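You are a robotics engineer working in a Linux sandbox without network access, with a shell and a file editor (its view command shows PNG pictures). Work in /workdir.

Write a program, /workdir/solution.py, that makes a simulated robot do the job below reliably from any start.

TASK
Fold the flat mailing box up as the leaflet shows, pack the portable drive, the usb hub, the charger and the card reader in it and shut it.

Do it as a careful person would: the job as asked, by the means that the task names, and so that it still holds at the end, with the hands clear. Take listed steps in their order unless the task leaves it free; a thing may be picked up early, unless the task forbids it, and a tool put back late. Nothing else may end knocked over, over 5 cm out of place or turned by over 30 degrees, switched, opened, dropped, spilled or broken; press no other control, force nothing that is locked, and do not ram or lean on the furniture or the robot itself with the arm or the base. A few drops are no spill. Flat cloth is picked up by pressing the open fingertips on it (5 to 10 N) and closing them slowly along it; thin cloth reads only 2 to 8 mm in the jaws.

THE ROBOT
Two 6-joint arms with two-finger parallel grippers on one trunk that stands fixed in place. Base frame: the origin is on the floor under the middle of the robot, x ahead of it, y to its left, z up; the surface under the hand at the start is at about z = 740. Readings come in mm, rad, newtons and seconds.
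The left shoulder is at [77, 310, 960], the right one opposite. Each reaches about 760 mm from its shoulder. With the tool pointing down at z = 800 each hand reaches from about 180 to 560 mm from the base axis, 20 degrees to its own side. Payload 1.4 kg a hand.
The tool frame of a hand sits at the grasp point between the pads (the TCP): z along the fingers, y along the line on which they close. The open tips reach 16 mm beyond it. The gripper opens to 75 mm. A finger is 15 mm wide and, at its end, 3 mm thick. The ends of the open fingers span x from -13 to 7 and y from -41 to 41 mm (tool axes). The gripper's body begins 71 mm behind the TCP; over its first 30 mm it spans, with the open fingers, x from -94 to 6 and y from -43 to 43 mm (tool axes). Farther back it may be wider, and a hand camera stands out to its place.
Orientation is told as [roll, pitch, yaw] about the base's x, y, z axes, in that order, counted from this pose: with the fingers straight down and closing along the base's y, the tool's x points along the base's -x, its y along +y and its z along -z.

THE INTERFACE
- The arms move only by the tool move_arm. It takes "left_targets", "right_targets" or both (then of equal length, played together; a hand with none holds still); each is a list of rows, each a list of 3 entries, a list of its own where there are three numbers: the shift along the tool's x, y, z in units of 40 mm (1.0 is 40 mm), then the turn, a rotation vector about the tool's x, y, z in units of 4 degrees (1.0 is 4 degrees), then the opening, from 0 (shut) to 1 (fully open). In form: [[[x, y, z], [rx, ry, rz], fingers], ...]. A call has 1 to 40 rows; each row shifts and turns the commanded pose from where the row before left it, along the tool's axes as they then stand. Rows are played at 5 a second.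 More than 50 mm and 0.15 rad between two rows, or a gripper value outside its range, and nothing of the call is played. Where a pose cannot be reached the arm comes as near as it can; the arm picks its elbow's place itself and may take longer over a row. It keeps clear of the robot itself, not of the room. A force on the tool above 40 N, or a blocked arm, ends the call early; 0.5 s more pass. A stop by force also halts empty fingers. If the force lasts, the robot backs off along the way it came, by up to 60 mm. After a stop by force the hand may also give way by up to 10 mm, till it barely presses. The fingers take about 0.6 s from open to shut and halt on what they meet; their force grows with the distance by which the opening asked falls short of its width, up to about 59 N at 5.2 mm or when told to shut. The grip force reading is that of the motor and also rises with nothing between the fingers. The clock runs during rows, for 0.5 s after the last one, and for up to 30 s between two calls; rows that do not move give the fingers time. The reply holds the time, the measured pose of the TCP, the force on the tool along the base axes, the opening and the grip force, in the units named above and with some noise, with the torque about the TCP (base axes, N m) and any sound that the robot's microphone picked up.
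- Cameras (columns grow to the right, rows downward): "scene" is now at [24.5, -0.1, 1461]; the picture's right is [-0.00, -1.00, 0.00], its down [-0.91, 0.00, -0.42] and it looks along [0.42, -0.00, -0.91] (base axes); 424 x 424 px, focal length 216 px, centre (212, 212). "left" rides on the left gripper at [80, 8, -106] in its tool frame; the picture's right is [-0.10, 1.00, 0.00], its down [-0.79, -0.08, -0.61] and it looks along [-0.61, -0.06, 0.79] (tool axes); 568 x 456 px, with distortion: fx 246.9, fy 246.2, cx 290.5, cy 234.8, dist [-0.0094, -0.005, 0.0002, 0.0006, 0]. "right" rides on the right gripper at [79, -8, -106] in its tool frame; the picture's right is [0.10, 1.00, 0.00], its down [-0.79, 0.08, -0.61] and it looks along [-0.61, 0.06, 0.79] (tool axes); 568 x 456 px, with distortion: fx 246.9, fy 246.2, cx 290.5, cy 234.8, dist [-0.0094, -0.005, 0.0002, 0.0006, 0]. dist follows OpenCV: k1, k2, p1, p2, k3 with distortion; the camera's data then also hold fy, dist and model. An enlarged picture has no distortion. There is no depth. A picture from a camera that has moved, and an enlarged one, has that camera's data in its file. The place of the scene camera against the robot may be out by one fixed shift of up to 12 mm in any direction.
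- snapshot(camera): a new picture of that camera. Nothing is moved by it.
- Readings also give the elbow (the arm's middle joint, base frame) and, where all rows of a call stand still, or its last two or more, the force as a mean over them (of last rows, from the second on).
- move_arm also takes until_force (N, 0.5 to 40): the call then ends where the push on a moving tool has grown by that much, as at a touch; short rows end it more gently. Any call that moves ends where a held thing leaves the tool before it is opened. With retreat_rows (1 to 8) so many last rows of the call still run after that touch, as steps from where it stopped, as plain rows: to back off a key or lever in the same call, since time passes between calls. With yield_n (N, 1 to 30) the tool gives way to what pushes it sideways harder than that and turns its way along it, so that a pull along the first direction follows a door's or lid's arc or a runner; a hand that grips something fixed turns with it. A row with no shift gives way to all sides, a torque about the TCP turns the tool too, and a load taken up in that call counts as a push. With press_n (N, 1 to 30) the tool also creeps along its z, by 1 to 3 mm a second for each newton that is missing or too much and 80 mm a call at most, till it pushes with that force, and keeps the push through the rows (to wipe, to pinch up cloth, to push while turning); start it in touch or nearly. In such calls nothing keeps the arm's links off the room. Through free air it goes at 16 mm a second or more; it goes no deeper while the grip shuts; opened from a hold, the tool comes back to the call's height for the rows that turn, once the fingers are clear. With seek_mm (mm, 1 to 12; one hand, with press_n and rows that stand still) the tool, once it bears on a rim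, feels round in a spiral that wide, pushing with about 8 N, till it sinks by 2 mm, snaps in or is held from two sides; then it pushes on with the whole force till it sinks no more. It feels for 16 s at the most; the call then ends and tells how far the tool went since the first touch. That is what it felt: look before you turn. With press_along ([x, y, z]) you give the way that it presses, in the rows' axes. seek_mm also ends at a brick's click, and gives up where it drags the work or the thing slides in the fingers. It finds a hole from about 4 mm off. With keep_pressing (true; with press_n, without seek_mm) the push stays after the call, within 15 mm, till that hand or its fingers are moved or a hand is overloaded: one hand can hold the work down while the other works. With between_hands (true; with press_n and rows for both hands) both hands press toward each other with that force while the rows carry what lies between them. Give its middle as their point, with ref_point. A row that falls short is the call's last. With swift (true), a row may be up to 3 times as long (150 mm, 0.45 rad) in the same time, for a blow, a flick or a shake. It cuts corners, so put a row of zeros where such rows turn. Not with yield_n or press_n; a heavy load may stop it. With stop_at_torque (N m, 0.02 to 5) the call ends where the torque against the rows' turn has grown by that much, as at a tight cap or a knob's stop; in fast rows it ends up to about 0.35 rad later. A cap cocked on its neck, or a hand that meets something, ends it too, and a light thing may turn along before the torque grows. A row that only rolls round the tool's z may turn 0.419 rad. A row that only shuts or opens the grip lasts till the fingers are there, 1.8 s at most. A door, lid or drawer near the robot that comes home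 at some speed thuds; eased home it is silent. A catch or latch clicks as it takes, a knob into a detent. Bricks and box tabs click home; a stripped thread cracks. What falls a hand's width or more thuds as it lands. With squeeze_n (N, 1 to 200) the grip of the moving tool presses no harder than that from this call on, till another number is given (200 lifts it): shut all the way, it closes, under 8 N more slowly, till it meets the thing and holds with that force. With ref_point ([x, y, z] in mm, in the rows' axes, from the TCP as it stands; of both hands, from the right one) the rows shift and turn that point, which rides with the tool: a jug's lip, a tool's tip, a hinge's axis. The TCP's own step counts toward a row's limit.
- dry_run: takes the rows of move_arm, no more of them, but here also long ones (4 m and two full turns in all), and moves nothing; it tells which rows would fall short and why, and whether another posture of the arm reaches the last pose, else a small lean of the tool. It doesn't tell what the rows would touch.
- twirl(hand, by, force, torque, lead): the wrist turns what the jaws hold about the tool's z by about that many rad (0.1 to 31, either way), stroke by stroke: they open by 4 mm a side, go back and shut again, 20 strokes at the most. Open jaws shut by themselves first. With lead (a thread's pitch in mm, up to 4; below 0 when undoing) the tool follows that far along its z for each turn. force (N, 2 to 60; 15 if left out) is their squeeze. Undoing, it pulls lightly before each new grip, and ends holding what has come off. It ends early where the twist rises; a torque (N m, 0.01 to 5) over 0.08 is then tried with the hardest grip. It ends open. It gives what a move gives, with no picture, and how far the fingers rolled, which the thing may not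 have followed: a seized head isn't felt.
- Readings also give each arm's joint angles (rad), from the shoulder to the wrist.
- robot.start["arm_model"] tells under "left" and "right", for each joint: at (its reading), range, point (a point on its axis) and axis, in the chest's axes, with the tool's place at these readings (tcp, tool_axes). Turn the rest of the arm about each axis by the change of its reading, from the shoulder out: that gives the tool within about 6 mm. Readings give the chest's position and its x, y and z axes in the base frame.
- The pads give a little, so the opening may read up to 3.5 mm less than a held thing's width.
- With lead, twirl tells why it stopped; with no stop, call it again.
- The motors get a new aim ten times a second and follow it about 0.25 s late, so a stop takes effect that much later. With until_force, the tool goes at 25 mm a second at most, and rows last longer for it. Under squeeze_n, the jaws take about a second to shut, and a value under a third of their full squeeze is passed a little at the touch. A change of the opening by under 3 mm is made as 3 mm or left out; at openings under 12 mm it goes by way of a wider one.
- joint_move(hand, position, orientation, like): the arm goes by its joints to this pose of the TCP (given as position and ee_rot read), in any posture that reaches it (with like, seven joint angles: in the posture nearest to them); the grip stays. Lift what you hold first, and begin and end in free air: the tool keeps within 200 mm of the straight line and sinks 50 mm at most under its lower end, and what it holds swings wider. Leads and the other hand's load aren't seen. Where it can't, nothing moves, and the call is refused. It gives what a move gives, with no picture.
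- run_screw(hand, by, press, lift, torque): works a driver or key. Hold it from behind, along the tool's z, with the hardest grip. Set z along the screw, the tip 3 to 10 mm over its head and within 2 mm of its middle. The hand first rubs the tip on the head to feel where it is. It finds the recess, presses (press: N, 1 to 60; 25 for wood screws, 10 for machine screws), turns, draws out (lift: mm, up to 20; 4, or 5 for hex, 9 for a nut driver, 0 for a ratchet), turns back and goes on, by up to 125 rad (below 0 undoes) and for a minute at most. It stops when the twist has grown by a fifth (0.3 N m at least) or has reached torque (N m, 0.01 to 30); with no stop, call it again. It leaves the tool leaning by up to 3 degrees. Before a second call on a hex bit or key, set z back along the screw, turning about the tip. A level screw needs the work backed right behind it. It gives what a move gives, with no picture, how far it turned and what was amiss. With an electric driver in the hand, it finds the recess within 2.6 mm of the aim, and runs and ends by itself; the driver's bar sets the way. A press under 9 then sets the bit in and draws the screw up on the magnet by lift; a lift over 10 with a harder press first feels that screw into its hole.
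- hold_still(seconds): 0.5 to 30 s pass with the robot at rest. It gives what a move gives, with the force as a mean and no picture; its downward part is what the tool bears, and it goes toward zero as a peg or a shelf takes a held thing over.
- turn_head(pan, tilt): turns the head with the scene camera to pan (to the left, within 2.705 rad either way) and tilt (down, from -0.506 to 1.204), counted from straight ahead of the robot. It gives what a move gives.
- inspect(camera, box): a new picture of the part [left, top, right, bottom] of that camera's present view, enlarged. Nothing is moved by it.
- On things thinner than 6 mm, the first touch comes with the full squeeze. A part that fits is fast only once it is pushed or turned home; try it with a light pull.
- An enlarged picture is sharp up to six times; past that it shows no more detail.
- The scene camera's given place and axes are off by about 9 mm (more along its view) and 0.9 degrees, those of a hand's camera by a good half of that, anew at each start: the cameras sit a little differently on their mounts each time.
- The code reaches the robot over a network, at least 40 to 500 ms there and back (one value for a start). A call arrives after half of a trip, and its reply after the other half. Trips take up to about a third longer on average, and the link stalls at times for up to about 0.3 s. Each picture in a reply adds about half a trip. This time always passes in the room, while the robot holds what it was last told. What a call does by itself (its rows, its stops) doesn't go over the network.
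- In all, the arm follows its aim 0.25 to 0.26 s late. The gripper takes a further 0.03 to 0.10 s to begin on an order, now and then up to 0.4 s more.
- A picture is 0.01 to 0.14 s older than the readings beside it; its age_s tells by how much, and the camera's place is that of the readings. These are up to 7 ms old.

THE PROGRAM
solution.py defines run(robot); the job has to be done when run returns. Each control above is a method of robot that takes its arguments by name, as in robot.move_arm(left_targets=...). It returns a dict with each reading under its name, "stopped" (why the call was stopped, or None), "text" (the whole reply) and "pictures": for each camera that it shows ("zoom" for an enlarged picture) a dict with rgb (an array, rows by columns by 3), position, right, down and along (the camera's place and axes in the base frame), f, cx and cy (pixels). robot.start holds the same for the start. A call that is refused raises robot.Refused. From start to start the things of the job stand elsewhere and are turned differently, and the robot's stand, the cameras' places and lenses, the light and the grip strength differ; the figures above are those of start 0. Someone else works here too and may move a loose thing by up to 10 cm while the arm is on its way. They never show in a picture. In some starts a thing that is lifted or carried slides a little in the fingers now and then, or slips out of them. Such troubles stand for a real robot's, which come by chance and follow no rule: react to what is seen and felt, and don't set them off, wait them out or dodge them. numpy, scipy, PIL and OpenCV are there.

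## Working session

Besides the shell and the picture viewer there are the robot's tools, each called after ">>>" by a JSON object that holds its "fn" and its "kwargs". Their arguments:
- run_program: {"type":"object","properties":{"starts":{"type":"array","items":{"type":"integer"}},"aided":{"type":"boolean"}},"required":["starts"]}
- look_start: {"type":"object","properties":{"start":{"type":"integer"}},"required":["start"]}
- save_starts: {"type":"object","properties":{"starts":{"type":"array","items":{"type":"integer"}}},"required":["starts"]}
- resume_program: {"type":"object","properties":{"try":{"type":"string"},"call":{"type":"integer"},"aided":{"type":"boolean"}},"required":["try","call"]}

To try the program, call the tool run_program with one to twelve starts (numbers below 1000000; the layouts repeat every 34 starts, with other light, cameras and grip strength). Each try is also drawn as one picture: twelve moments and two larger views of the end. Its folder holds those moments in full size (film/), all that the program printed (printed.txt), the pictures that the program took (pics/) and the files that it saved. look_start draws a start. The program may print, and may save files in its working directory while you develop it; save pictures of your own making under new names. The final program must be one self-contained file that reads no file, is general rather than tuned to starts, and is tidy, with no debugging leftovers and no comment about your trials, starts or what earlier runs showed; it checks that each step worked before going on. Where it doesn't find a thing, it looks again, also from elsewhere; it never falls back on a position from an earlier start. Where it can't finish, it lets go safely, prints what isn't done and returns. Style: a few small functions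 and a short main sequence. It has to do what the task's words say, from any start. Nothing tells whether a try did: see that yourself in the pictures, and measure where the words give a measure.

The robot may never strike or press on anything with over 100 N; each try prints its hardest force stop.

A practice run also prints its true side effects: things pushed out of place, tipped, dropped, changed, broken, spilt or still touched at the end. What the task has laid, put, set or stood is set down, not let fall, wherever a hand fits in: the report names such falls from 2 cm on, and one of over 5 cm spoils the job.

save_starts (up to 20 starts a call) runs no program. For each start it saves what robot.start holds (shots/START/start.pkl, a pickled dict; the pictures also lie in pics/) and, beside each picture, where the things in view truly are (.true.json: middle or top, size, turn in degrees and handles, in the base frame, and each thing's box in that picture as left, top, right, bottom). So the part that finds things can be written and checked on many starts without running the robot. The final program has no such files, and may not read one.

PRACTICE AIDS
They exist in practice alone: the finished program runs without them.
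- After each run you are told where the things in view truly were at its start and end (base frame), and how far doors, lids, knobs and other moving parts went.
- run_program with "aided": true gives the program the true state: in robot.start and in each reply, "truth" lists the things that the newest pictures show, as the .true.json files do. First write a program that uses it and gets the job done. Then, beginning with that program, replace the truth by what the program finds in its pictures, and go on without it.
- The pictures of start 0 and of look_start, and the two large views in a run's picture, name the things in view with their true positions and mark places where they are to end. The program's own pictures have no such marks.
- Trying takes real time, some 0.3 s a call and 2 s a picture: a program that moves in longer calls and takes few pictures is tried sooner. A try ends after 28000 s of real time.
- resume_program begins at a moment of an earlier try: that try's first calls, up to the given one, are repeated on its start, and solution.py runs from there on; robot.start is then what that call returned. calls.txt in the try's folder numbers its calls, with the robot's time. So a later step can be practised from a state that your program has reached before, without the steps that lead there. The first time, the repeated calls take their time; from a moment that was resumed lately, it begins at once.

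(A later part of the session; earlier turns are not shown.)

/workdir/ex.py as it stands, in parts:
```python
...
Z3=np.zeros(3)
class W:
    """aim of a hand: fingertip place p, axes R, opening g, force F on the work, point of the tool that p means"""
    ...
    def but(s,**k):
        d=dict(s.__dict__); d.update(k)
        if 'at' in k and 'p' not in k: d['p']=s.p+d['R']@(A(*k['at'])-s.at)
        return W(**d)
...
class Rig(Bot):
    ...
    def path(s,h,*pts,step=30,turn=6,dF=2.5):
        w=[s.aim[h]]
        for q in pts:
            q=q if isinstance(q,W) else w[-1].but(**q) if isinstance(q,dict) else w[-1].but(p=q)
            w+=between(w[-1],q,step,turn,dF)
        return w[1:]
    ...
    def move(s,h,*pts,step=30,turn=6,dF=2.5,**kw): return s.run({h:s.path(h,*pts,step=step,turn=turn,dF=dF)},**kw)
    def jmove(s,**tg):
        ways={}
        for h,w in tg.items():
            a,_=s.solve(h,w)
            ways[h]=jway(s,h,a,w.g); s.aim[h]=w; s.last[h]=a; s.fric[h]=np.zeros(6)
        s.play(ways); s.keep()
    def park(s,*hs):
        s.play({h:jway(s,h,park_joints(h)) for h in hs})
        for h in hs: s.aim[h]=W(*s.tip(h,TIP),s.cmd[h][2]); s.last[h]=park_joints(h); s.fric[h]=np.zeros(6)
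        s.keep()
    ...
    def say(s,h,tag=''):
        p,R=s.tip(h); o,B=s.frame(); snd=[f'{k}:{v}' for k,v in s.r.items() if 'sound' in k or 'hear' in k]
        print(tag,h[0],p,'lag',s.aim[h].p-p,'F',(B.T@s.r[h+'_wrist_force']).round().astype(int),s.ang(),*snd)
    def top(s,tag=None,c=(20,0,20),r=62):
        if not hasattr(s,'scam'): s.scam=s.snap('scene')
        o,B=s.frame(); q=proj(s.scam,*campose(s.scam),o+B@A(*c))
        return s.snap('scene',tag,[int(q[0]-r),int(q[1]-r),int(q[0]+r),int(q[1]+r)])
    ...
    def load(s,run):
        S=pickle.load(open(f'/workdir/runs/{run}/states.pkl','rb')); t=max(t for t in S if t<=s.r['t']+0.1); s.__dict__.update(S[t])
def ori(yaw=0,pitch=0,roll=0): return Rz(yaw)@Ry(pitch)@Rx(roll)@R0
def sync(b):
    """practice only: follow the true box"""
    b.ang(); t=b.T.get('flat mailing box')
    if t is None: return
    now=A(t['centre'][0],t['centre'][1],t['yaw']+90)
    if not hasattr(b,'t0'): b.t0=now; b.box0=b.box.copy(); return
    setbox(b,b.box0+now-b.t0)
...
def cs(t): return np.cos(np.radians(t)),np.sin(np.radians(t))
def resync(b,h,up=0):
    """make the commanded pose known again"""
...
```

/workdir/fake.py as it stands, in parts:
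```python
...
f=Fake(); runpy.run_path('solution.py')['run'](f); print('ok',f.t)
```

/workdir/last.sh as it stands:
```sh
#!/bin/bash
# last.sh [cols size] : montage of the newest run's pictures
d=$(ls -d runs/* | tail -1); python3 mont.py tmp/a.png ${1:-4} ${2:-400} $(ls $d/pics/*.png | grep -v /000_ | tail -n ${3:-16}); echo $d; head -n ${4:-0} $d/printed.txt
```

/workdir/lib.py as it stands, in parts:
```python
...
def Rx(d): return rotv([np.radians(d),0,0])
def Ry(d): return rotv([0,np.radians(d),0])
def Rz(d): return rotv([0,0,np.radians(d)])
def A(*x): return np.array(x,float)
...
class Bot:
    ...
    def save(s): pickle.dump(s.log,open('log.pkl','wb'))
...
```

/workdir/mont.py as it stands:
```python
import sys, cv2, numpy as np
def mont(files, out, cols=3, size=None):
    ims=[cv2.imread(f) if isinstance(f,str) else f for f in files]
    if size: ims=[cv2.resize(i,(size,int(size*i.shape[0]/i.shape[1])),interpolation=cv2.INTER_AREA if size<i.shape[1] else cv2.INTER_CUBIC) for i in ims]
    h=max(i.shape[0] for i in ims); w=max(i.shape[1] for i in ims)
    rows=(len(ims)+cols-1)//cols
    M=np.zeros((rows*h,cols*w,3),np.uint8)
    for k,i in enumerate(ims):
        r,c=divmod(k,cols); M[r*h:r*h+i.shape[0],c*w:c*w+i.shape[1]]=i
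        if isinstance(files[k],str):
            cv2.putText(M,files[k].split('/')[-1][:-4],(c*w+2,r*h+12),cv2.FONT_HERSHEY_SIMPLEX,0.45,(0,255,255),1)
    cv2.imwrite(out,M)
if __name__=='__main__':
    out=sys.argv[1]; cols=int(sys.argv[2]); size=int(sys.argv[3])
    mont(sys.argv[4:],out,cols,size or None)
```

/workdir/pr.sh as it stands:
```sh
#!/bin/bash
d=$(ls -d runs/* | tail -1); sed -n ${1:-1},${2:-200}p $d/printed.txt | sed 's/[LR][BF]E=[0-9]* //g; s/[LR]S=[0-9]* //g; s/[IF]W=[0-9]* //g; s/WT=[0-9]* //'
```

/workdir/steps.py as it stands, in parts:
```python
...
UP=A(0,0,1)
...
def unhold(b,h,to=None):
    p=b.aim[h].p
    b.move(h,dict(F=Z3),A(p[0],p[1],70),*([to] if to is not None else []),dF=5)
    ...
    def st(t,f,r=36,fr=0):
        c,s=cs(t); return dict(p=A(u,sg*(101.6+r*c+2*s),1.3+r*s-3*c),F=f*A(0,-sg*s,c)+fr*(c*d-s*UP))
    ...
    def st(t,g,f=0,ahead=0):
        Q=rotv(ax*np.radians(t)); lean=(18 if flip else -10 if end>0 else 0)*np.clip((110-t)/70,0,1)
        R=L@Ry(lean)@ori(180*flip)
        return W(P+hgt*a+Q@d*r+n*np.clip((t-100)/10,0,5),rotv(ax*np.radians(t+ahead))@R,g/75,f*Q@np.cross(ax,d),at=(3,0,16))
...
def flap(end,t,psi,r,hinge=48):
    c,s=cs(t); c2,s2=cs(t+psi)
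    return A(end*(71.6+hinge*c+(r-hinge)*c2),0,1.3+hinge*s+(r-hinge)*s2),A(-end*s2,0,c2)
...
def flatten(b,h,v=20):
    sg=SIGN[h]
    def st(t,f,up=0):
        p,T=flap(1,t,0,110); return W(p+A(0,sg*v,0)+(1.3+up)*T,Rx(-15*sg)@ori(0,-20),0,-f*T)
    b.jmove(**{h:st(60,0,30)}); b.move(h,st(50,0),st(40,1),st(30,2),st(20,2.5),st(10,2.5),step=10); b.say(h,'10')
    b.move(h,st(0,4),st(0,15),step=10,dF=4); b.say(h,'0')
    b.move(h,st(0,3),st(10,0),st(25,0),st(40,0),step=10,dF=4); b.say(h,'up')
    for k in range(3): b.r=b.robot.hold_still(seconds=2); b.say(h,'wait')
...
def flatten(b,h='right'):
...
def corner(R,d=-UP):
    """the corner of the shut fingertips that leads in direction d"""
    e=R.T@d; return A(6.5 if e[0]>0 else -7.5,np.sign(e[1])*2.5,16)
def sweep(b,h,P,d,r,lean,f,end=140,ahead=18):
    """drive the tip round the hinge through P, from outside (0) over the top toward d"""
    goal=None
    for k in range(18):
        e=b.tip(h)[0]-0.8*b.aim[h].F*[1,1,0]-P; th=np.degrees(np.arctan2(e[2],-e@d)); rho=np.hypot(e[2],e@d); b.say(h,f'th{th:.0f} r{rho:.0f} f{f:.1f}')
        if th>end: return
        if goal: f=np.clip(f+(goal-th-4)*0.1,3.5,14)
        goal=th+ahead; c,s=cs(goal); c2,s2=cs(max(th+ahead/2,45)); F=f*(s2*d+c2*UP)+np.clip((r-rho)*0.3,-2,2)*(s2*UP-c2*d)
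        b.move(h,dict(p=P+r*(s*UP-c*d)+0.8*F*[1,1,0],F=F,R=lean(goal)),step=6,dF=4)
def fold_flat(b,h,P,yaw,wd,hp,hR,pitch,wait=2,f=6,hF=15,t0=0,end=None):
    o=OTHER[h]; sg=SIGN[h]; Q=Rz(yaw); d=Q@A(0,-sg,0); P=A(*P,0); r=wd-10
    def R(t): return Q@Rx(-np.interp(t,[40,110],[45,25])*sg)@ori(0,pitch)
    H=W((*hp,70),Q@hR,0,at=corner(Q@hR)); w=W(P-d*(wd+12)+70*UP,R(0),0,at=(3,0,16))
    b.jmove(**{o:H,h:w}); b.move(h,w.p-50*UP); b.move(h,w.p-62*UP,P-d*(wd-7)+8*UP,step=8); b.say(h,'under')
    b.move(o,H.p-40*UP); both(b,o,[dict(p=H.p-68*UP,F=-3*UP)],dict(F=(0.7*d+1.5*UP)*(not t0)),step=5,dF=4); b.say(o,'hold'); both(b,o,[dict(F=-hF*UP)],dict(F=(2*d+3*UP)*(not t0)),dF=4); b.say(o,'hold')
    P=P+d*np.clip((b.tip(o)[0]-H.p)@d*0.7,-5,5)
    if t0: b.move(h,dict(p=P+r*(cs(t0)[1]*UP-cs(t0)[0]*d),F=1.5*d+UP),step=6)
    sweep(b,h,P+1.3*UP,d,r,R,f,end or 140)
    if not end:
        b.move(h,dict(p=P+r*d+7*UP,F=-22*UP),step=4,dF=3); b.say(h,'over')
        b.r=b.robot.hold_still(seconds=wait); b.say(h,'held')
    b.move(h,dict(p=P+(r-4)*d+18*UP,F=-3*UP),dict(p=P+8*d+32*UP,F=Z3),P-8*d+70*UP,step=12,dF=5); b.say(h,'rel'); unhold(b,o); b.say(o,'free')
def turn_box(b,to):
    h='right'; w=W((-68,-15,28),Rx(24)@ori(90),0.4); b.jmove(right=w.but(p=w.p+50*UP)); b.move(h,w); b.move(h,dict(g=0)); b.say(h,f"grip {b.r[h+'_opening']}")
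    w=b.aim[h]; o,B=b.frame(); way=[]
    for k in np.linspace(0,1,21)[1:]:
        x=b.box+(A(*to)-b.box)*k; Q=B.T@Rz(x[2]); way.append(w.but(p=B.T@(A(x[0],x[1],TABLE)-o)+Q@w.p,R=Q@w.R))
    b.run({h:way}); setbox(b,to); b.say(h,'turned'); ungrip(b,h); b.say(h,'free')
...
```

View /workdir/tmp/a.png

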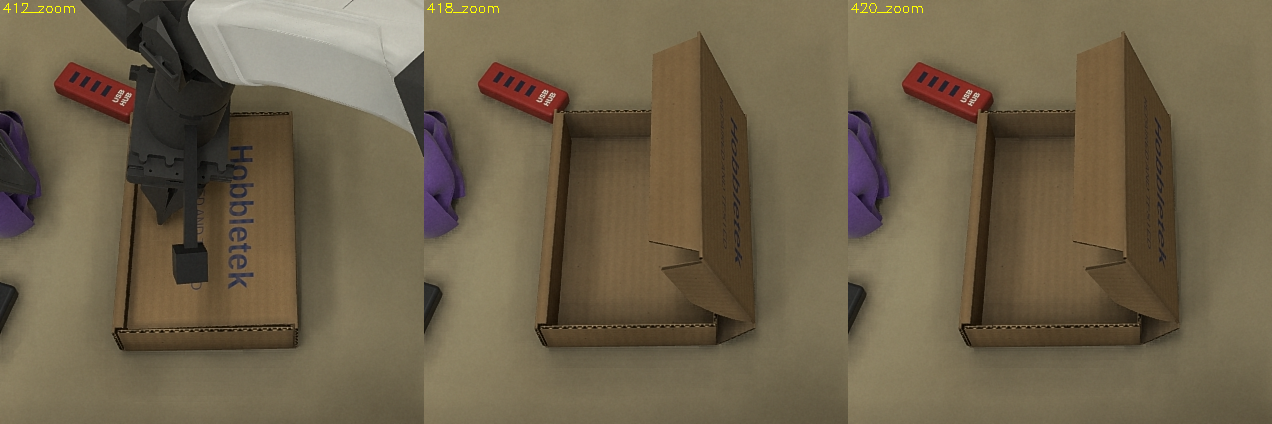

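```bash
cd /workdir; python3 - <<'E'
s=open('steps.py').read()
s=s.replace("        if th>end: return\n","        if th>end-3: return\n")
s=s.replace("goal=th+ahead; c,s=cs(goal); c2,s2=cs(max(th+ahead/2,45))","goal=min(th+ahead,end+1); c,s=cs(goal); c2,s2=cs(max(th+ahead/2,45))")
s=s.replace("""    b.move(h,dict(p=P+(r-4)*d+18*UP,F=-3*UP),dict(p=P+8*d+32*UP,F=Z3),P-8*d+70*UP,step=12,dF=5); b.say(h,'rel'); unhold(b,o); b.say(o,'free')
""","""    if end and end<110: b.move(h,dict(p=P-22*d+20*UP,F=Z3),P-45*d+22*UP,P-55*d+70*UP,step=12,dF=5)
    else: b.move(h,dict(p=P+(r-4)*d+18*UP,F=-3*UP),dict(p=P+8*d+32*UP,F=Z3),P-8*d+70*UP,step=12,dF=5)
    b.say(h,'rel'); unhold(b,o); b.say(o,'free')
""")
s+='''
def wing(h,t,th,N=0,ft=0,pin=0,s=95,w=21,out=0):
    sg=SIGN[h]; a=np.interp(t,[13,30,100],[13,26,90]); p,T=flap(1,a,t-a,45.3+s,45.3); E=A(T[2],0,-T[0]); V=A(0,sg,0); c,si=cs(th)
    q=p+V*(97+w*c+1.3*si+out-0.8*N)+T*(w*si-1.3*c)
    return W(q,Rx(-np.interp(th,[55,90],[50,35])*sg)@ori(0,np.interp(q[0],[50,200],[-3,-16])),0,-N*V+ft*T-pin*E,at=(0,-3*sg,16))
def two(b,f,seq,**kw):
    ways={h:b.path(h,*[f(h,*x) for x in seq],**kw) for h in SIGN}; n=max(map(len,ways.values()))
    b.run({h:[w[int(np.ceil((k+1)*len(w)/n))-1] for k in range(n)] for h,w in ways.items()})
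def close_wings(b):
    ws={h:wing(h,13,53,out=25) for h in SIGN}
    b.jmove(**{h:w.but(p=w.p+50*UP) for h,w in ws.items()}); two(b,lambda h:ws[h],[()])
    two(b,wing,[(13,53),(13,70,2.5),(14,93,6)],step=5,dF=1); b.say('left','sq'); b.say('right'); b.top(c=(100,0,20),r=70)
    for t in (30,50,70,90,105,120,130,140,150,157):
        two(b,wing,[(k,93,6,np.interp(k,[13,30,90,105],[0,0.9,1,1.5]),np.interp(k,[30,80,110,140],[0.5,2,2,0.3])) for k in (t-7,t)],step=8,dF=1); b.say('left',t); b.say('right')
        if t in (90,130,157): b.top(c=(50,0,60),r=60)
    two(b,lambda h,N,out:wing(h,157,90,N,out=out),[(0,0),(0,30)],dF=2); b.say('left','rel')
'''
open('steps.py','w').write(s)
E
cat > solution.py <<'E'
import sys; sys.path.insert(0,'/workdir')
from steps import *
def run(robot):
    b=Rig(robot,'/workdir/cal0.pkl')
    try: go(b)
    finally: b.save()
def go(b):
    b.t0=A(350,-32,0); b.box0=b.box.copy(); resync(b,'left'); resync(b,'right'); b.park('left','right'); b.top(c=(100,0,20),r=70); sync(b)
    flatten(b); b.park('left','right'); b.top(c=(100,0,20),r=70); sync(b)
    fold_flat(b,'right',(190,-97),0,37,(180,45),Rx(-20)@ori(0,-28),-16,end=88); b.park('left','right'); b.top(c=(100,0,20),r=70); sync(b)
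    fold_flat(b,'left',(190,97),0,37,(180,-45),Rx(20)@ori(0,-28),-16,end=88); b.park('left','right'); b.top(c=(100,0,20),r=70); sync(b)
    close_wings(b)
    b.park('left','right'); b.top(c=(0,0,40),r=50); b.say('right')
    b.r=b.robot.hold_still(seconds=10); b.top(c=(0,0,40),r=50); b.say('right')
E
python3 fake.py; sed -n 1,12p runs/050_start0/solution.py
```

```text
ok 106.40000000000002
import sys; sys.path.insert(0,'/workdir')
from steps import *
def run(robot):
    b=Rig(robot,'/workdir/cal0.pkl')
    try: go(b)
    finally: b.save()
def go(b):
    b.t0=A(350,-32,0); b.box0=b.box.copy(); resync(b,'left'); resync(b,'right'); b.top(c=(100,0,20),r=70); sync(b)
    flatten(b); sync(b); fold_flat(b,'right',(190,-97),0,34,(180,45),-28,-16); sync(b)
    fold_flat(b,'left',(190,97),0,34,(180,-45),-28,-16)
    b.park('left','right'); b.top(c=(100,0,20),r=70); b.say('right')
```

>>> {"fn": "resume_program", "kwargs": {"try": "042_start0", "call": 219, "aided": true}}

```text
start 0: the program ran to its end; ended at 565 s after 66 calls; force stops 0; side effects: none; picture: runs/056_start0/film.png
truly, at the start (base frame, mm): flat mailing box middle [350.0, -32.0, 741.0], turned -90.0 degrees; portable drive middle [295.0, 263.0, 748.0], turned -107.0 degrees; flat mailing box inside top [352.0, -32.0, 743.0], turned -90.0 degrees; usb hub middle [529.0, 177.0, 749.0], turned -27.0 degrees; charger middle [278.0, -281.0, 750.0], turned 28.0 degrees; card reader middle [498.0, -258.0, 748.0], turned -143.0 degrees; key brush middle [245.0, 445.0, 781.0], turned -90.0 degrees; lens pen middle [245.0, 505.0, 773.0], turned -90.0 degrees; flat mailing box right side middle [350.0, -156.0, 741.0], turned to 0.0 degrees (shut 90.0, open 0.0); flat mailing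 box right front ear middle [253.0, -156.0, 741.0], turned to -0.0 degrees (shut 90.0, open 0.0); air bulb middle [245.0, 385.0, 784.0], turned -90.0 degrees; flat mailing box front wall middle [256.0, -32.0, 741.0], turned to -0.0 degrees (shut 90.0, open 0.0); flat mailing box wall top middle [230.0, -32.0, 741.0], turned to -0.0 degrees (shut 90.0, open 0.0); flat mailing box inner wall middle [205.0, -32.0, 741.0], turned to 0.0 degrees (shut 90.0, open 0.0); flat mailing box right back ear middle [444.0, -156.0, 741.0], turned to 0.0 degrees (shut 90.0, open 0.0); flat mailing box back wall middle [445.0, -32.0, 741.0], turned to -0.0 degrees (shut 90.0, open 0.0)
truly, at the end (base frame, mm): flat mailing box middle [158.0, -21.0, 742.0], turned -94.0 degrees; portable drive middle [295.0, 263.0, 748.0], turned -107.0 degrees; usb hub middle [529.0, 177.0, 749.0], turned -27.0 degrees; charger middle [278.0, -281.0, 750.0], turned 28.0 degrees; card reader middle [498.0, -258.0, 748.0], turned -143.0 degrees; key brush middle [245.0, 445.0, 781.0], turned -90.0 degrees; air bulb middle [245.0, 385.0, 784.0], turned -90.0 degrees; lens pen middle [245.0, 505.0, 773.0], turned -90.0 degrees; purple cloth middle [446.0, 296.0, 760.0], its own corners [[392.0, 222.0, 742.0], [460.0, 269.0, 741.0], [571.0, 291.0, 741.0], [341.0, 377.0, 741.0]], 31% lying open; flat mailing box right lid wing middle [327.0, -140.0, 788.0], turned to 51.5 degrees (shut 90.0, open 0.0); kit tray middle [426.0, 540.0, 753.0], turned -90.0 degrees; flat mailing box right side middle [151.0, -122.0, 764.0], turned to 89.4 degrees (shut 90.0, open 0.0); flat mailing box right back ear middle [220.0, -101.0, 764.0], turned to 91.8 degrees (shut 90.0, open 0.0); flat mailing box left lid wing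 middle [342.0, 76.0, 787.0], turned to 47.5 degrees (shut 90.0, open 0.0); flat mailing box left side middle [165.0, 80.0, 764.0], turned to 91.6 degrees (shut 90.0, open 0.0); flat mailing box left back ear middle [230.0, 50.0, 763.0], turned to 91.8 degrees (shut 90.0, open 0.0)
truly, parts that move: flat mailing box right side turns from 90 (shut) to 0 (open) degrees: 0 at the start, 0 to 89.4 on the way, 89.4 at the end; flat mailing box right front ear turns from 90 (shut) to 0 (open) degrees: -0 at the start, -0 to 89.6 on the way, 89.6 at the end; flat mailing box front wall turns from 90 (shut) to 0 (open) degrees: -0 at the start, -0 to 89.4 on the way, 89.4 at the end; flat mailing box wall top turns from 90 (shut) to 0 (open) degrees: -0 at the start, -0 to 91.9 on the way, 91.9 at the end; flat mailing box inner wall turns from 90 (shut) to 0 (open) degrees: 0 at the start, 0 to 87.2 on the way, 87.2 at the end; flat mailing box right back ear turns from 90 (shut) to 0 (open) degrees: 0 at the start, 0 to 92 on the way, 91.8 at the end; flat mailing box back wall turns from 90 (shut) to 0 (open) degrees: -0 at the start, -0 to 33.6 on the way, 17.3 at the end; flat mailing box right lid wing turns from 90 (shut) to 0 (open) degrees: 1.4 at the start, 1.4 to 104.2 on the way, 51.5 at the end
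 94.3  95.6 127.2] lag [10.8 -3.2 10.7] F [ 1  6 -1] BW=19 LBE=92 LLW=68 LS=92 L=-1 RBE=92 RLW=68 RS=89 | 267,-23,764 y-4 t18
 r [ 92.8 -95.8 129.7] lag [12.4  3.4  8.3] F [ 1 -6  0] BW=19 LBE=92 LLW=68 LS=92 L=-1 RBE=92 RLW=68 RS=89 | 267,-23,764 y-4 t18
90 l [ 51.2  95.7 130.6] lag [ 6.6 -3.3 10.5] F [2 5 0] BW=19 LBE=92 LLW=68 LS=92 L=-1 RBE=92 RLW=67 RS=89 | 226,-18,762 y-5 t20
 r [ 46.4 -95.8 132.7] lag [11.4  3.4  8.3] F [ 1 -6  0] BW=19 LBE=92 LLW=68 LS=92 L=-1 RBE=92 RLW=67 RS=89 | 226,-18,762 y-5 t20
105 l [ 21.3  94.6 123.9] lag [ 5.4 -2.2  9. ] F [2 5 0] BW=19 LBE=92 LLW=66 LS=92 L=-1 RBE=92 RLW=67 RS=89 | 199,-18,751 y-5 t22
 r [ 18.1 -96.7 124.3] lag [8.5 4.3 8.6] F [ 2 -7  0] BW=19 LBE=92 LLW=66 LS=92 L=-1 RBE=92 RLW=67 RS=89 | 199,-18,751 y-5 t22
120 l [ -0.4  93.5 111.6] lag [ 6.2 -1.1  6.7] F [ 2  5 -1] BW=20 LBE=92 LLW=66 LS=92 RBE=92 RFE=90 RLW=68 RS=89 | 176,-17,741 y-4 t21
 r [ -1.6 -95.  111.3] lag [7.5 2.6 7.1] F [ 2 -5  0] BW=20 LBE=92 LLW=66 LS=92 RBE=92 RFE=90 RLW=68 RS=89 | 176,-17,741 y-4 t21
130 l [ -7.3  93.3 102.4] lag [ 1.7 -0.9  3.5] F [ 3  6 -1] BW=22 LBE=92 LLW=66 LS=92 L=2 RBE=92 RFE=90 RLW=68 RS=89 | 167,-18,738 y-4 t16
 r [ -8.7 -95.1 102.7] lag [3.1 2.7 3.2] F [ 3 -6  1] BW=22 LBE=92 LLW=66 LS=92 L=2 RBE=92 RFE=90 RLW=68 RS=89 | 167,-18,738 y-4 t16
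140 l [-11.9  94.3  90.3] lag [-2.8 -1.9  1.2] F [ 2  8 -1] BW=32 LBE=92 LLW=67 LS=92 L=3 RBE=92 RFE=90 RLW=67 RS=89 | 161,-18,740 y-4 t5
 r [-12.3 -93.   91.2] lag [-2.4  0.6  0.3] F [ 3 -8  3] BW=32 LBE=92 LLW=67 LS=92 L=3 RBE=92 RFE=90 RLW=67 RS=89 | 161,-18,740 y-4 t5
150 l [-10.8  94.3  76.6] lag [-10.4  -1.9  -0.7] F [3 8 3] BW=32 LBE=92 LLW=68 LS=92 L=5 RBE=92 RFE=90 RLW=68 RS=89 | 157,-19,741 y-4 t0
 r [-10.1 -92.7  77.5] lag [-11.1   0.3  -1.6] F [ 3 -8  2] BW=32 LBE=92 LLW=68 LS=92 L=5 RBE=92 RFE=90 RLW=68 RS=89 | 157,-19,741 y-4 t0
157 l [-5.7 93.5 67. ] lag [-18.4  -1.1  -2.6] F [4 7 2] BW=28 LBE=92 LLW=70 LS=92 L=5 RBE=92 RFE=90 RLW=70 RS=89 | 157,-19,741 y-4 t0
 r [ -5.2 -92.7  67.1] lag [-18.9   0.3  -2.8] F [ 3 -7  3] BW=28 LBE=92 LLW=70 LS=92 L=5 RBE=92 RFE=90 RLW=70 RS=89 | 157,-19,741 y-4 t0
rel l [-24.4 130.7  64. ] lag [ 0.4 -2.4  0.4] F [ 1  0 -1] BW=17 LBE=92 LLW=48 LS=92 RBE=92 RFE=90 RLW=52 RS=89 | 158,-21,742 y-4 t0
 r [ -89.4 -361.2  226.5] lag [0. 0. 0.] F [ 0  1 -1] LLW=48 LS=92 RBE=92 RFE=90 RLW=52 RS=89 | 158,-21,742 y-4 t0
 r [ -89.  -361.4  227. ] lag [-0.4  0.2 -0.5] F [-1 -1 -1] LLW=48 LS=92 RBE=92 RFE=90 RLW=52 RS=89 | 158,-21,742 y-4 t0
```

```bash
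cd /workdir; ./last.sh 3 424 6; ./pr.sh 1 42
```

```text
runs/056_start0
resync left [0.  0.3 0. ] [-0.2 -0.1  0.2]
resync right [ 0.3  0.2 -0.1] [ 0.  -0.   0.1]
hold l [-67.   62.4  48. ] lag [-1.  -2.4 -1. ] F [-1  2 12] BW=33 | 353,-29,741 y-3 t0
10 r [181.3 -73.1  16.8] lag [3.3 3.1 5.7] F [-1  0  2] BW=7 L=-2 RLW=1 | 353,-29,741 y-3 t0
0 r [181.  -73.4   6.8] lag [5.2 3.4 3.8] F [-1 -1  2] BW=1 L=-1 RLW=1 | 353,-29,741 y-3 t0
up r [157.  -72.1  74.2] lag [1.9 2.1 2. ] F [ 0 -1 -1] BW=9 L=-1 RLW=1 | 353,-29,741 y-3 t0
free l [-66.9  60.6  70.9] lag [-1.1 -0.6 -0.9] F [ 0 -1 -1] BW=9 L=-1 RLW=1 | 353,-29,741 y-3 t0
under r [ 187.2 -126.3    7. ] lag [ 2.8 -0.7  1. ] F [1 0 0] BW=9 L=-1 RLW=1 | 352,-29,741 y-3 t0
hold l [174.2  47.1   3.7] lag [ 5.8 -2.1 -1.7] F [-3  1  7] BW=10 LLW=3 RLW=5 | 352,-29,759 y-2 t10
hold l [172.4  50.    0.4] lag [ 7.6 -5.   1.6] F [-6  4 21] BW=10 LLW=2 RLW=18 | 353,-30,754 y-2 t10
th9 r34 f6.0 r [ 188.9 -125.2    6.4] lag [ 1.1 -1.8  1.6] F [-1 -3 -3] BW=10 LLW=2 RLW=18 | 353,-30,754 y-2 t10
th13 r34 f6.0 r [ 188.6 -122.1    9.2] lag [1.4 9.  4.3] F [ -1 -11  -2] BW=10 LLW=2 RLW=22 | 353,-30,754 y-2 t10
th23 r33 f6.9 r [ 189.8 -119.3   14.4] lag [0.2 7.8 1. ] F [-1 -9  0] BW=10 LLW=2 RLW=31 | 353,-31,754 y-2 t10
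th67 r31 f7.4 r [ 190.8 -100.4   30.1] lag [ -0.8  -8.2 -11. ] F [ 1 -4 -2] BW=10 LLW=2 RLW=75 | 354,-31,754 y-1 t10
th96 r30 f4.4 r [190.8 -86.8  30.8] lag [-0.8 -5.3 -2.6] F [ 2 -3  0] BW=10 LLW=2 RLW=104 | 354,-31,754 y-1 t10
rel r [ 190.1 -149.1   67.2] lag [-0.1  0.5  2.8] F [-1 -1  0] BW=10 LLW=2 RLW=52 | 354,-31,754 y-1 t10
free l [182.4  44.7  71.5] lag [-2.4  0.3 -1.5] F [-1 -1  0] BW=11 LLW=2 RLW=51 | 353,-31,741 y-1 t0
under l [190.9 125.8   8.3] lag [-0.9  1.2 -0.3] F [2 0 0] BW=11 LLW=2 RLW=51 | 353,-31,741 y-1 t0
hold r [174.1 -46.2   5.6] lag [ 5.9  1.2 -3.6] F [-4 -3  8] BW=12 LLW=6 RLW=51 | 352,-33,762 y-2 t12
hold r [171.7 -48.5  -1. ] lag [8.3 3.5 3. ] F [-2 -1 18] BW=12 LLW=22 RLW=51 | 352,-32,757 y-2 t12
th12 r33 f6.0 l [192.5 124.9   8.2] lag [-2.5  2.1 -0.2] F [ 1  1 -4] BW=12 LLW=22 RLW=51 | 352,-32,757 y-2 t12
th23 r33 f6.0 l [192.9 120.4  14.1] lag [-2.9 -6.9  0.9] F [0 8 1] BW=12 LLW=34 RLW=51 | 352,-32,756 y-2 t12
th63 r30 f6.3 l [192.2 103.6  28.3] lag [-2.2  6.8 -9.3] F [-1  4 -2] BW=12 LLW=72 RLW=51 | 352,-32,756 y-2 t12
th76 r24 f3.7 l [192.9  97.5  24.8] lag [-2.9 -1.9  3.2] F [3 5 1] BW=12 LLW=81 RLW=51 | 352,-32,756 y-2 t12
th78 r23 f3.9 l [193.7  96.5  24. ] lag [-3.7 -4.5  4.3] F [0 6 1] BW=12 LLW=82 RLW=51 | 352,-32,756 y-2 t12
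th79 r23 f4.6 l [193.8  95.2  24.2] lag [-3.8 -3.8  4. ] F [ 0  5 -2] BW=12 LLW=84 RLW=51 | 352,-32,756 y-2 t12
th87 r23 f5.2 l [193.5  91.6  24.5] lag [-3.5 -0.7  3.8] F [-2  5 -1] BW=12 LLW=93 RLW=51 | 352,-32,756 y-2 t12
rel l [189.3 151.3  67.4] lag [ 0.7 -1.7  2.6] F [ 2 -1  0] BW=12 LLW=48 RLW=51 | 352,-32,756 y-2 t12
free r [180.8 -44.   71.4] lag [-0.8 -1.  -1.4] F [1 0 0] BW=13 LLW=48 RLW=51 | 351,-31,741 y-2 t0
sq l [200.   95.6  46.3] lag [ 2.7 -3.2  9.2] F [0 6 0] BW=18 LLW=70 L=-1 RLW=68 | 347,-37,744 y0 t1
 r [203.8 -94.8  52.9] lag [-1.1  2.4  2.6] F [ 0 -7  0] BW=18 LLW=70 L=-1 RLW=68 | 347,-37,744 y0 t1
30 l [174.6  95.2  80.1] lag [ 9.5 -2.8  6.7] F [1 6 0] BW=18 LLW=70 L=-1 RLW=69 | 332,-37,752 y0 t7
 r [181.3 -94.9  85.2] lag [2.8 2.5 1.7] F [ 1 -6 -1] BW=18 LLW=70 L=-1 RLW=69 | 332,-37,752 y0 t7
50 l [136.2  96.3 108.3] lag [12.8 -3.9 10.9] F [ 0  7 -1] BW=18 LLW=70 L=-1 RLW=69 | 301,-25,759 y-3 t14
 r [135.6 -95.  111. ] lag [13.4  2.6  8.2] F [ 0 -6 -1] BW=18 LLW=70 L=-1 RLW=69 | 301,-25,759 y-3 t14
70 l [ 94.3  95.6 127.2] lag [10.8 -3.2 10.7] F [ 1  6 -1] BW=19 LLW=68 L=-1 RLW=68 | 267,-23,764 y-4 t18
 r [ 92.8 -95.8 129.7] lag [12.4  3.4  8.3] F [ 1 -6  0] BW=19 LLW=68 L=-1 RLW=68 | 267,-23,764 y-4 t18
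90 l [ 51.2  95.7 130.6] lag [ 6.6 -3.3 10.5] F [2 5 0] BW=19 LLW=68 L=-1 RLW=67 | 226,-18,762 y-5 t20
 r [ 46.4 -95.8 132.7] lag [11.4  3.4  8.3] F [ 1 -6  0] BW=19 LLW=68 L=-1 RLW=67 | 226,-18,762 y-5 t20
105 l [ 21.3  94.6 123.9] lag [ 5.4 -2.2  9. ] F [2 5 0] BW=19 LLW=66 L=-1 RLW=67 | 199,-18,751 y-5 t22
 r [ 18.1 -96.7 124.3] lag [8.5 4.3 8.6] F [ 2 -7  0] BW=19 LLW=66 L=-1 RLW=67 | 199,-18,751 y-5 t22
120 l [ -0.4  93.5 111.6] lag [ 6.2 -1.1  6.7] F [ 2  5 -1] BW=20 LLW=66 RLW=68 | 176,-17,741 y-4 t21
```

View /workdir/tmp/a.png

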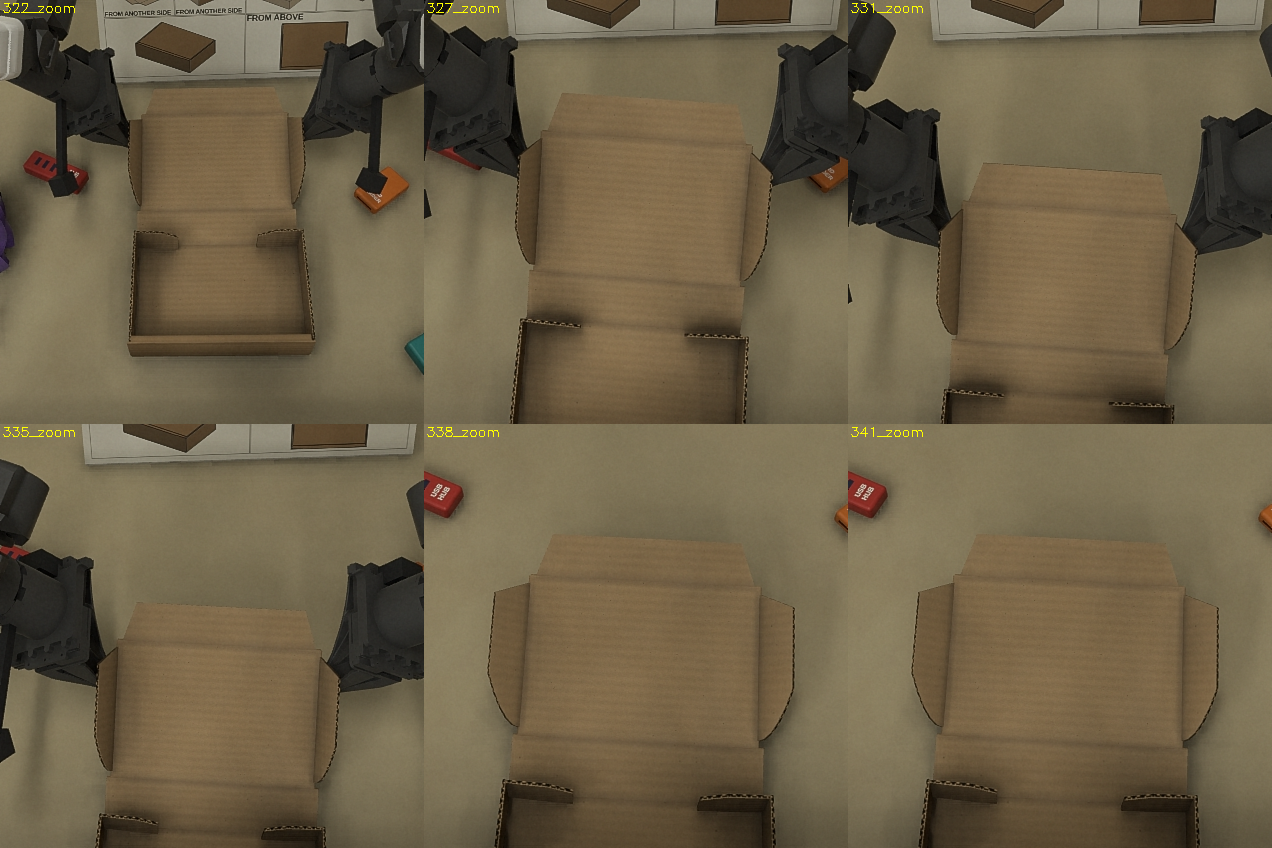

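```bash
cd /workdir; grep -n inspect runs/056_start0/calls.txt | tail -12; cat >> steps.py <<'E'
def prebend(b,top=133):
    h,o='right','left'; Q=Rz(90); st=lidst
    hR=Q@Rx(-35)@ori(0,-5); H=W((-68,0,75),hR,0,at=corner(hR)); w=W((262,0,8),st(0,0).R,0,at=(3,0,16))
    b.jmove(left=H,right=w.but(p=w.p+70*UP)); b.move(o,H.p-20*UP,dict(p=H.p-28*UP,F=-10*UP),step=10,dF=4); b.say(o,'hold')
    b.move(h,w,A(228,0,8),step=15); b.say(h,'under')
    b.move(h,*[st(k,np.interp(k,[85,100],[2,2.8]),np.interp(k,[0,45,70],[10,5,0])) for k in list(range(20,top,10))+[top]],step=14); b.say(h,top)
    b.r=b.robot.hold_still(seconds=2)
    b.move(h,*[st(k,f) for k,f in((120,1.8),(105,1),(90,0.4),(75,0),(62,0),(50,0))],step=18); b.say(h,'back')
    b.move(h,b.aim[h].p+A(30,0,30)); unhold(b,o); b.say(o,'free')
def axes(y,z):
    y=y/np.linalg.norm(y); z=z-y*(y@z); z=z/np.linalg.norm(z); return np.c_[np.cross(y,z),y,z]
def vee(h,t,v,N=0,ft=0,up=0,g=52,w=25,s=95):
    sg=SIGN[h]; a=np.interp(t,[50,72,129],[35,48,90]); p,T=flap(1,a,t-a,45.3+s,45.3); V=A(0,sg,0)
    R=axes(sg*(np.sqrt(g*g-w*w)*V+w*T),Ry(np.interp(t,[50,110],[-14,0]))@-UP)
    return W(p+T*(w-1.3-up)+V*(v-0.8*N),R,g/75,-N*V+ft*T,at=(6.5,sg*g/2,16))
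def close_wings(b):
    h,o='right','left'
    H=W((-68,0,75),Rx(-25)@ori(0,-3),0); w=vee(h,52,128)
    b.jmove(left=H,right=w.but(p=w.p+A(0,-20,75))); b.move(o,H.p-20*UP,dict(p=H.p-28*UP,F=-10*UP),step=10,dF=4); b.say(o,'hold')
    b.move(h,w); b.say(h,'behind'); b.top(c=(50,0,60),r=70)
    for t in (80,100,115,128):
        b.move(h,*[vee(h,k,128,0,np.interp(k,[70,128],[0,2.1])) for k in (t-14,t-7,t)],step=12); b.say(h,t)
    b.move(o,dict(F=Z3),H.p+A(-5,30,0),A(-60,150,110),vee(o,128,135,up=20),vee(o,128,128),dF=5); b.say(o,'there'); b.top(c=(30,0,80),r=60)
    two(b,vee,[(130,120,0,1.1),(130,108,2.5,1.1),(130,97,5.5,1.1)],step=5,dF=1); b.say('left','sq'); b.say('right'); b.top(c=(30,0,80),r=60)
    for t in (138,146,153,158):
        two(b,vee,[(t,97,5.5,2)],step=6,dF=1); b.say('left',t); b.say('right')
    b.top(c=(30,0,60),r=60)
    two(b,vee,[(158,104,0,1.5),(158,115,0,1)],dF=2); b.say('left','rel')
    two(b,vee,[(158,115,0,0,10),(158,125,0,0,45)],dF=2,step=10); b.say('left','rel')
E
cat > solution.py <<'E'
import sys; sys.path.insert(0,'/workdir')
from steps import *
def run(robot):
    b=Rig(robot,'/workdir/cal0.pkl')
    try: go(b)
    finally: b.save()
def look(b): b.park('left','right'); b.top(c=(60,0,20),r=70); sync(b)
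def go(b):
    if b.r['t']>0: b.load('056_start0')
    turn_box(b,(400,60,-90)); look(b)
    fold_flat(b,'right',(251,0),90,38,(183,0),Rx(-35)@ori(0,-5),-5,f=7.5,hF=21,end=145); look(b)
    prebend(b); look(b)
    turn_box(b,(365,0,0)); look(b)
    close_wings(b)
    b.park('left','right'); b.top(c=(0,0,40),r=50); b.say('right')
    b.r=b.robot.hold_still(seconds=10); b.top(c=(0,0,40),r=50); b.say('right')
E
python3 fake.py
```

```text
214:214 437.6 s inspect
219:219 448.0 s inspect
224:224 451.4 s inspect
233:233 471.6 s inspect
247:247 495.9 s inspect
263:263 522.2 s inspect
267:267 530.9 s inspect
272:272 539.4 s inspect
276:276 544.3 s inspect
280:280 548.7 s inspect
283:283 554.0 s inspect
285:285 565.0 s inspectTraceback (most recent call last):
  File "/workdir/fake.py", line 21, in <module>
    f=Fake(); runpy.run_path('solution.py')['run'](f); print('ok',f.t)
              ~~~~~~~~~~~~~~~~~~~~~~~~~~~~~~~~~~~~^^^
  File "solution.py", line 5, in run
    try: go(b)
         ~~^^^
  File "solution.py", line 14, in go
    close_wings(b)
    ~~~~~~~~~~~^^^
  File "/workdir/steps.py", line 289, in close_wings
    b.jmove(left=H,right=w.but(p=w.p+A(0,-20,75))); b.move(o,H.p-20*UP,dict(p=H.p-28*UP,F=-10*UP),step=10,dF=4); b.say(o,'hold')
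    ~~~~~~~^^^^^^^^^^^^^^^^^^^^^^^^^^^^^^^^^^^^^^^
  File "/workdir/ex.py", line 58, in jmove
    a,_=s.solve(h,w)
        ~~~~~~~^^^^^
  File "/workdir/ex.py", line 32, in solve
    if min(m,(a+d-LO).min(),(HI-a-d).min())<0.02: raise RuntimeError(f'{h} cannot reach {w.p} {np.degrees(a)} {np.degrees(d)}')
                                                  ^^^^^^^^^^^^^^^^^^^^^^^^^^^^^^^^^^^^^^^^^^^^^^^^^^^^^^^^^^^^^^^^^^^^^^^^^^^^^
RuntimeError: right cannot reach [ 148.  -148.   192.5] [ 25.4  66.8  13.1 104.5 -21.9 -48.1] [0. 0. 0. 0. 0. 0.]
```

```bash
cd /workdir; sed -i 's/Ry(np.interp(t,\[50,110\],\[-14,0\]))/Ry(np.interp(t,[50,120],[-20,0]))/; s/right=w.but(p=w.p+A(0,-20,75))/right=w.but(p=w.p+A(-10,-65,10))/; s/b.move(h,w); b.say(h,.behind.); b.top(c=(50,0,60),r=70)/b.move(h,w.p+A(0,-50,0),w); b.say(h,"behind"); b.top(c=(50,0,60),r=70)/' steps.py; sed -i 's/(365,0,0)/(350,0,0)/' solution.py; python3 fake.py
```

```text
ok 123.00000000000003
```

>>> {"fn": "resume_program", "kwargs": {"try": "056_start0", "call": 263, "aided": true}}

```text
start 0: the program crashed; ended at 603 s after 38 calls; force stops 0; side effects: parcel right side is still touched; picture: runs/057_start0/film.png
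truly, at the start (base frame, mm): flat mailing box middle [350.0, -32.0, 741.0], turned -90.0 degrees; portable drive middle [295.0, 263.0, 748.0], turned -107.0 degrees; flat mailing box inside top [352.0, -32.0, 743.0], turned -90.0 degrees; usb hub middle [529.0, 177.0, 749.0], turned -27.0 degrees; charger middle [278.0, -281.0, 750.0], turned 28.0 degrees; card reader middle [498.0, -258.0, 748.0], turned -143.0 degrees; key brush middle [245.0, 445.0, 781.0], turned -90.0 degrees; lens pen middle [245.0, 505.0, 773.0], turned -90.0 degrees; flat mailing box right side middle [350.0, -156.0, 741.0], turned to 0.0 degrees (shut 90.0, open 0.0); flat mailing box right front ear middle [253.0, -156.0, 741.0], turned to -0.0 degrees (shut 90.0, open 0.0); air bulb middle [245.0, 385.0, 784.0], turned -90.0 degrees; flat mailing box front wall middle [256.0, -32.0, 741.0], turned to -0.0 degrees (shut 90.0, open 0.0); flat mailing box wall top middle [230.0, -32.0, 741.0], turned to -0.0 degrees (shut 90.0, open 0.0); flat mailing box inner wall middle [205.0, -32.0, 741.0], turned to 0.0 degrees (shut 90.0, open 0.0); flat mailing box right back ear middle [444.0, -156.0, 741.0], turned to 0.0 degrees (shut 90.0, open 0.0); flat mailing box back wall middle [445.0, -32.0, 741.0], turned to -0.0 degrees (shut 90.0, open 0.0)
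truly, at the end (base frame, mm): flat mailing box middle [267.0, 357.0, 806.0], turned -171.0 degrees; portable drive middle [270.0, 350.0, 748.0], turned -81.0 degrees; flat mailing box inside top [267.0, 355.0, 805.0], turned -171.0 degrees; usb hub middle [529.0, 177.0, 749.0], turned -27.0 degrees; card reader middle [498.0, -258.0, 748.0], turned -143.0 degrees; flat mailing box lid flap middle [300.0, 140.0, 779.0], turned to 80.4 degrees (shut 90.0, open 0.0); flat mailing box wall top middle [266.0, 361.0, 888.0], turned to 90.1 degrees (shut 90.0, open 0.0); flat mailing box front wall middle [263.0, 381.0, 877.0], turned to 89.4 degrees (shut 90.0, open 0.0); flat mailing box lid middle [290.0, 205.0, 751.0], turned to 17.2 degrees (shut 90.0, open 0.0); flat mailing box left lid wing middle [397.0, 221.0, 764.0], turned to 47.4 degrees (shut 90.0, open 0.0); flat mailing box inner wall middle [264.0, 377.0, 872.0], turned to 89.0 degrees (shut 90.0, open 0.0); flat mailing box right lid wing middle [184.0, 188.0, 765.0], turned to 51.3 degrees (shut 90.0, open 0.0); flat mailing box left back ear middle [350.0, 311.0, 764.0], turned to 91.3 degrees (shut 90.0, open 0.0); flat mailing box back wall middle [277.0, 292.0, 745.0], turned to 44.7 degrees (shut 90.0, open 0.0); flat mailing box right side middle [169.0, 323.0, 819.0], turned to 89.3 degrees (shut 90.0, open 0.0); key brush middle [245.0, 445.0, 781.0], turned -90.0 degrees
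truly, parts that move: flat mailing box right side turns from 90 (shut) to 0 (open) degrees: 0 at the start, 0 to 89.4 on the way, 89.3 at the end; flat mailing box right front ear turns from 90 (shut) to 0 (open) degrees: -0 at the start, -0 to 90 on the way, 89.6 at the end; flat mailing box front wall turns from 90 (shut) to 0 (open) degrees: -0 at the start, -0 to 90.6 on the way, 89.4 at the end; flat mailing box wall top turns from 90 (shut) to 0 (open) degrees: -0 at the start, -0 to 91.9 on the way, 90.1 at the end; flat mailing box inner wall turns from 90 (shut) to 0 (open) degrees: 0 at the start, 0 to 89.2 on the way, 89 at the end; flat mailing box right back ear turns from 90 (shut) to 0 (open) degrees: 0 at the start, 0 to 92 on the way, 91.8 at the end; flat mailing box back wall turns from 90 (shut) to 0 (open) degrees: -0 at the start, -0 to 45 on the way, 44.7 at the end; flat mailing box right lid wing turns from 90 (shut) to 0 (open) degrees: 1.4 at the start, 1.4 to 104.2 on the way, 51.3 at the end
8,758 y-90 t13
th133 r25 f4.0 r [226.7  -0.8  19.8] lag [-2.8  0.8  1.2] F [ 4 -2  4] BW=13 IW=89 LBE=92 LLW=47 LS=92 LF=146 RBE=92 RLW=51 RS=89 | 375,58,758 y-90 t13
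th145 r25 f3.9 r [224.   -0.8  15.6] lag [-3.   0.8  1.4] F [4 0 3] BW=13 IW=89 LBE=92 LLW=47 LS=92 LF=156 RBE=92 RLW=51 RS=89 | 375,58,758 y-90 t13
rel r [255.5  -0.   70.2] lag [-0.7  0.  -0.2] F [ 0 -1  0] BW=13 IW=89 LBE=92 LLW=47 LS=92 LF=80 RBE=92 RLW=51 RS=89 | 375,58,758 y-90 t13
free l [183.2   1.5  73.3] lag [-0.2 -1.5 -3.3] F [ 1  0 -1] BW=14 LBE=92 LLW=47 LS=92 LF=80 RBE=92 RLW=51 RS=89 WT=90 | 375,60,741 y-90 t0
hold l [-71.6  -3.2  47.1] lag [ 3.6  3.2 -0.1] F [-2 -2 14] FW=91 IW=89 LLW=47 LS=92 LF=80 RFE=90 RLW=51 RS=89 WT=90 | 375,60,741 y-90 t0
under r [227.5  -1.7   7.6] lag [0.5 1.7 0.4] F [ 0  1 -2] FW=91 IW=89 LLW=47 LS=92 LF=80 RFE=90 RLW=51 RS=89 WT=90 | 375,60,741 y-90 t0
133 r [-10.4  -1.9 132.8] lag [2.5 1.9 1. ] F [2 0 0] FW=90 IW=89 LLW=47 LS=92 L=43 LF=80 RFE=90 RLW=51 RS=89 WT=90 | 375,60,741 y-90 t0
back r [180.8  -2.2 120.7] lag [0.6 2.2 1.1] F [0 1 0] FW=90 IW=89 LLW=47 LS=92 L=21 LF=80 RFE=90 RLW=51 RS=89 WT=90 | 375,60,741 y-90 t0
free l [-68.3   1.7  71.7] lag [ 0.3 -1.7 -1.7] F [-1 -1 -1] FW=89 IW=89 LLW=47 LS=92 L=20 LF=80 RFE=90 RLW=51 RS=89 WT=90 | 374,58,741 y270 t0
grip 0.0 r [-65.8 -14.8  26.9] lag [-2.2 -0.2  1.1] F [0 0 1] BW=45 FW=89 IW=89 LBE=91 LLW=47 L=17 LF=80 RFE=90 RLW=51 WT=90 | 267,357,806 y-81 t53
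Traceback (most recent call last):
  File "solution.py", line 5, in run
    try: go(b)
         ~~^^^
  File "solution.py", line 13, in go
    turn_box(b,(350,0,0)); look(b)
    ~~~~~~~~^^^^^^^^^^^^^
  File "/workdir/steps.py", line 211, in turn_box
    b.run({h:way}); setbox(b,to); b.say(h,'turned'); ungrip(b,h); b.say(h,'free')
    ~~~~~^^^^^^^^^
  File "/workdir/ex.py", line 45, in run
    a,d=s.solve(h,w)
        ~~~~~~~^^^^^
  File "/workdir/ex.py", line 32, in solve
    if min(m,(a+d-LO).min(),(HI-a-d).min())<0.02: raise RuntimeError(f'{h} cannot reach {w.p} {np.degrees(a)} {np.degrees(d)}')
                                                  ^^^^^^^^^^^^^^^^^^^^^^^^^^^^^^^^^^^^^^^^^^^^^^^^^^^^^^^^^^^^^^^^^^^^^^^^^^^^^
RuntimeError: right cannot reach [-52.8  26.   28. ] [ 54.1  82.8  13.1  86.3 -24.3 -95.6] [0. 0. 0. 0. 0. 0.]
```

```bash
cd /workdir; ./last.sh 3 424 9; ./pr.sh 12 28
```

```text
runs/057_start0
th117 r26 f3.9 r [232.   -0.7  24.1] lag [-3.3  0.7  0.8] F [ 3 -1  2] BW=13 LLW=47 LF=131 RLW=51 | 375,58,758 y-90 t13
th133 r25 f4.0 r [226.7  -0.8  19.8] lag [-2.8  0.8  1.2] F [ 4 -2  4] BW=13 LLW=47 LF=146 RLW=51 | 375,58,758 y-90 t13
th145 r25 f3.9 r [224.   -0.8  15.6] lag [-3.   0.8  1.4] F [4 0 3] BW=13 LLW=47 LF=156 RLW=51 | 375,58,758 y-90 t13
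rel r [255.5  -0.   70.2] lag [-0.7  0.  -0.2] F [ 0 -1  0] BW=13 LLW=47 LF=80 RLW=51 | 375,58,758 y-90 t13
free l [183.2   1.5  73.3] lag [-0.2 -1.5 -3.3] F [ 1  0 -1] BW=14 LLW=47 LF=80 RLW=51 | 375,60,741 y-90 t0
hold l [-71.6  -3.2  47.1] lag [ 3.6  3.2 -0.1] F [-2 -2 14] LLW=47 LF=80 RLW=51 | 375,60,741 y-90 t0
under r [227.5  -1.7   7.6] lag [0.5 1.7 0.4] F [ 0  1 -2] LLW=47 LF=80 RLW=51 | 375,60,741 y-90 t0
133 r [-10.4  -1.9 132.8] lag [2.5 1.9 1. ] F [2 0 0] LLW=47 L=43 LF=80 RLW=51 | 375,60,741 y-90 t0
back r [180.8  -2.2 120.7] lag [0.6 2.2 1.1] F [0 1 0] LLW=47 L=21 LF=80 RLW=51 | 375,60,741 y-90 t0
free l [-68.3   1.7  71.7] lag [ 0.3 -1.7 -1.7] F [-1 -1 -1] LLW=47 L=20 LF=80 RLW=51 | 374,58,741 y270 t0
grip 0.0 r [-65.8 -14.8  26.9] lag [-2.2 -0.2  1.1] F [0 0 1] BW=45 LLW=47 L=17 LF=80 RLW=51 | 267,357,806 y-81 t53
Traceback (most recent call last):
  File "solution.py", line 5, in run
```

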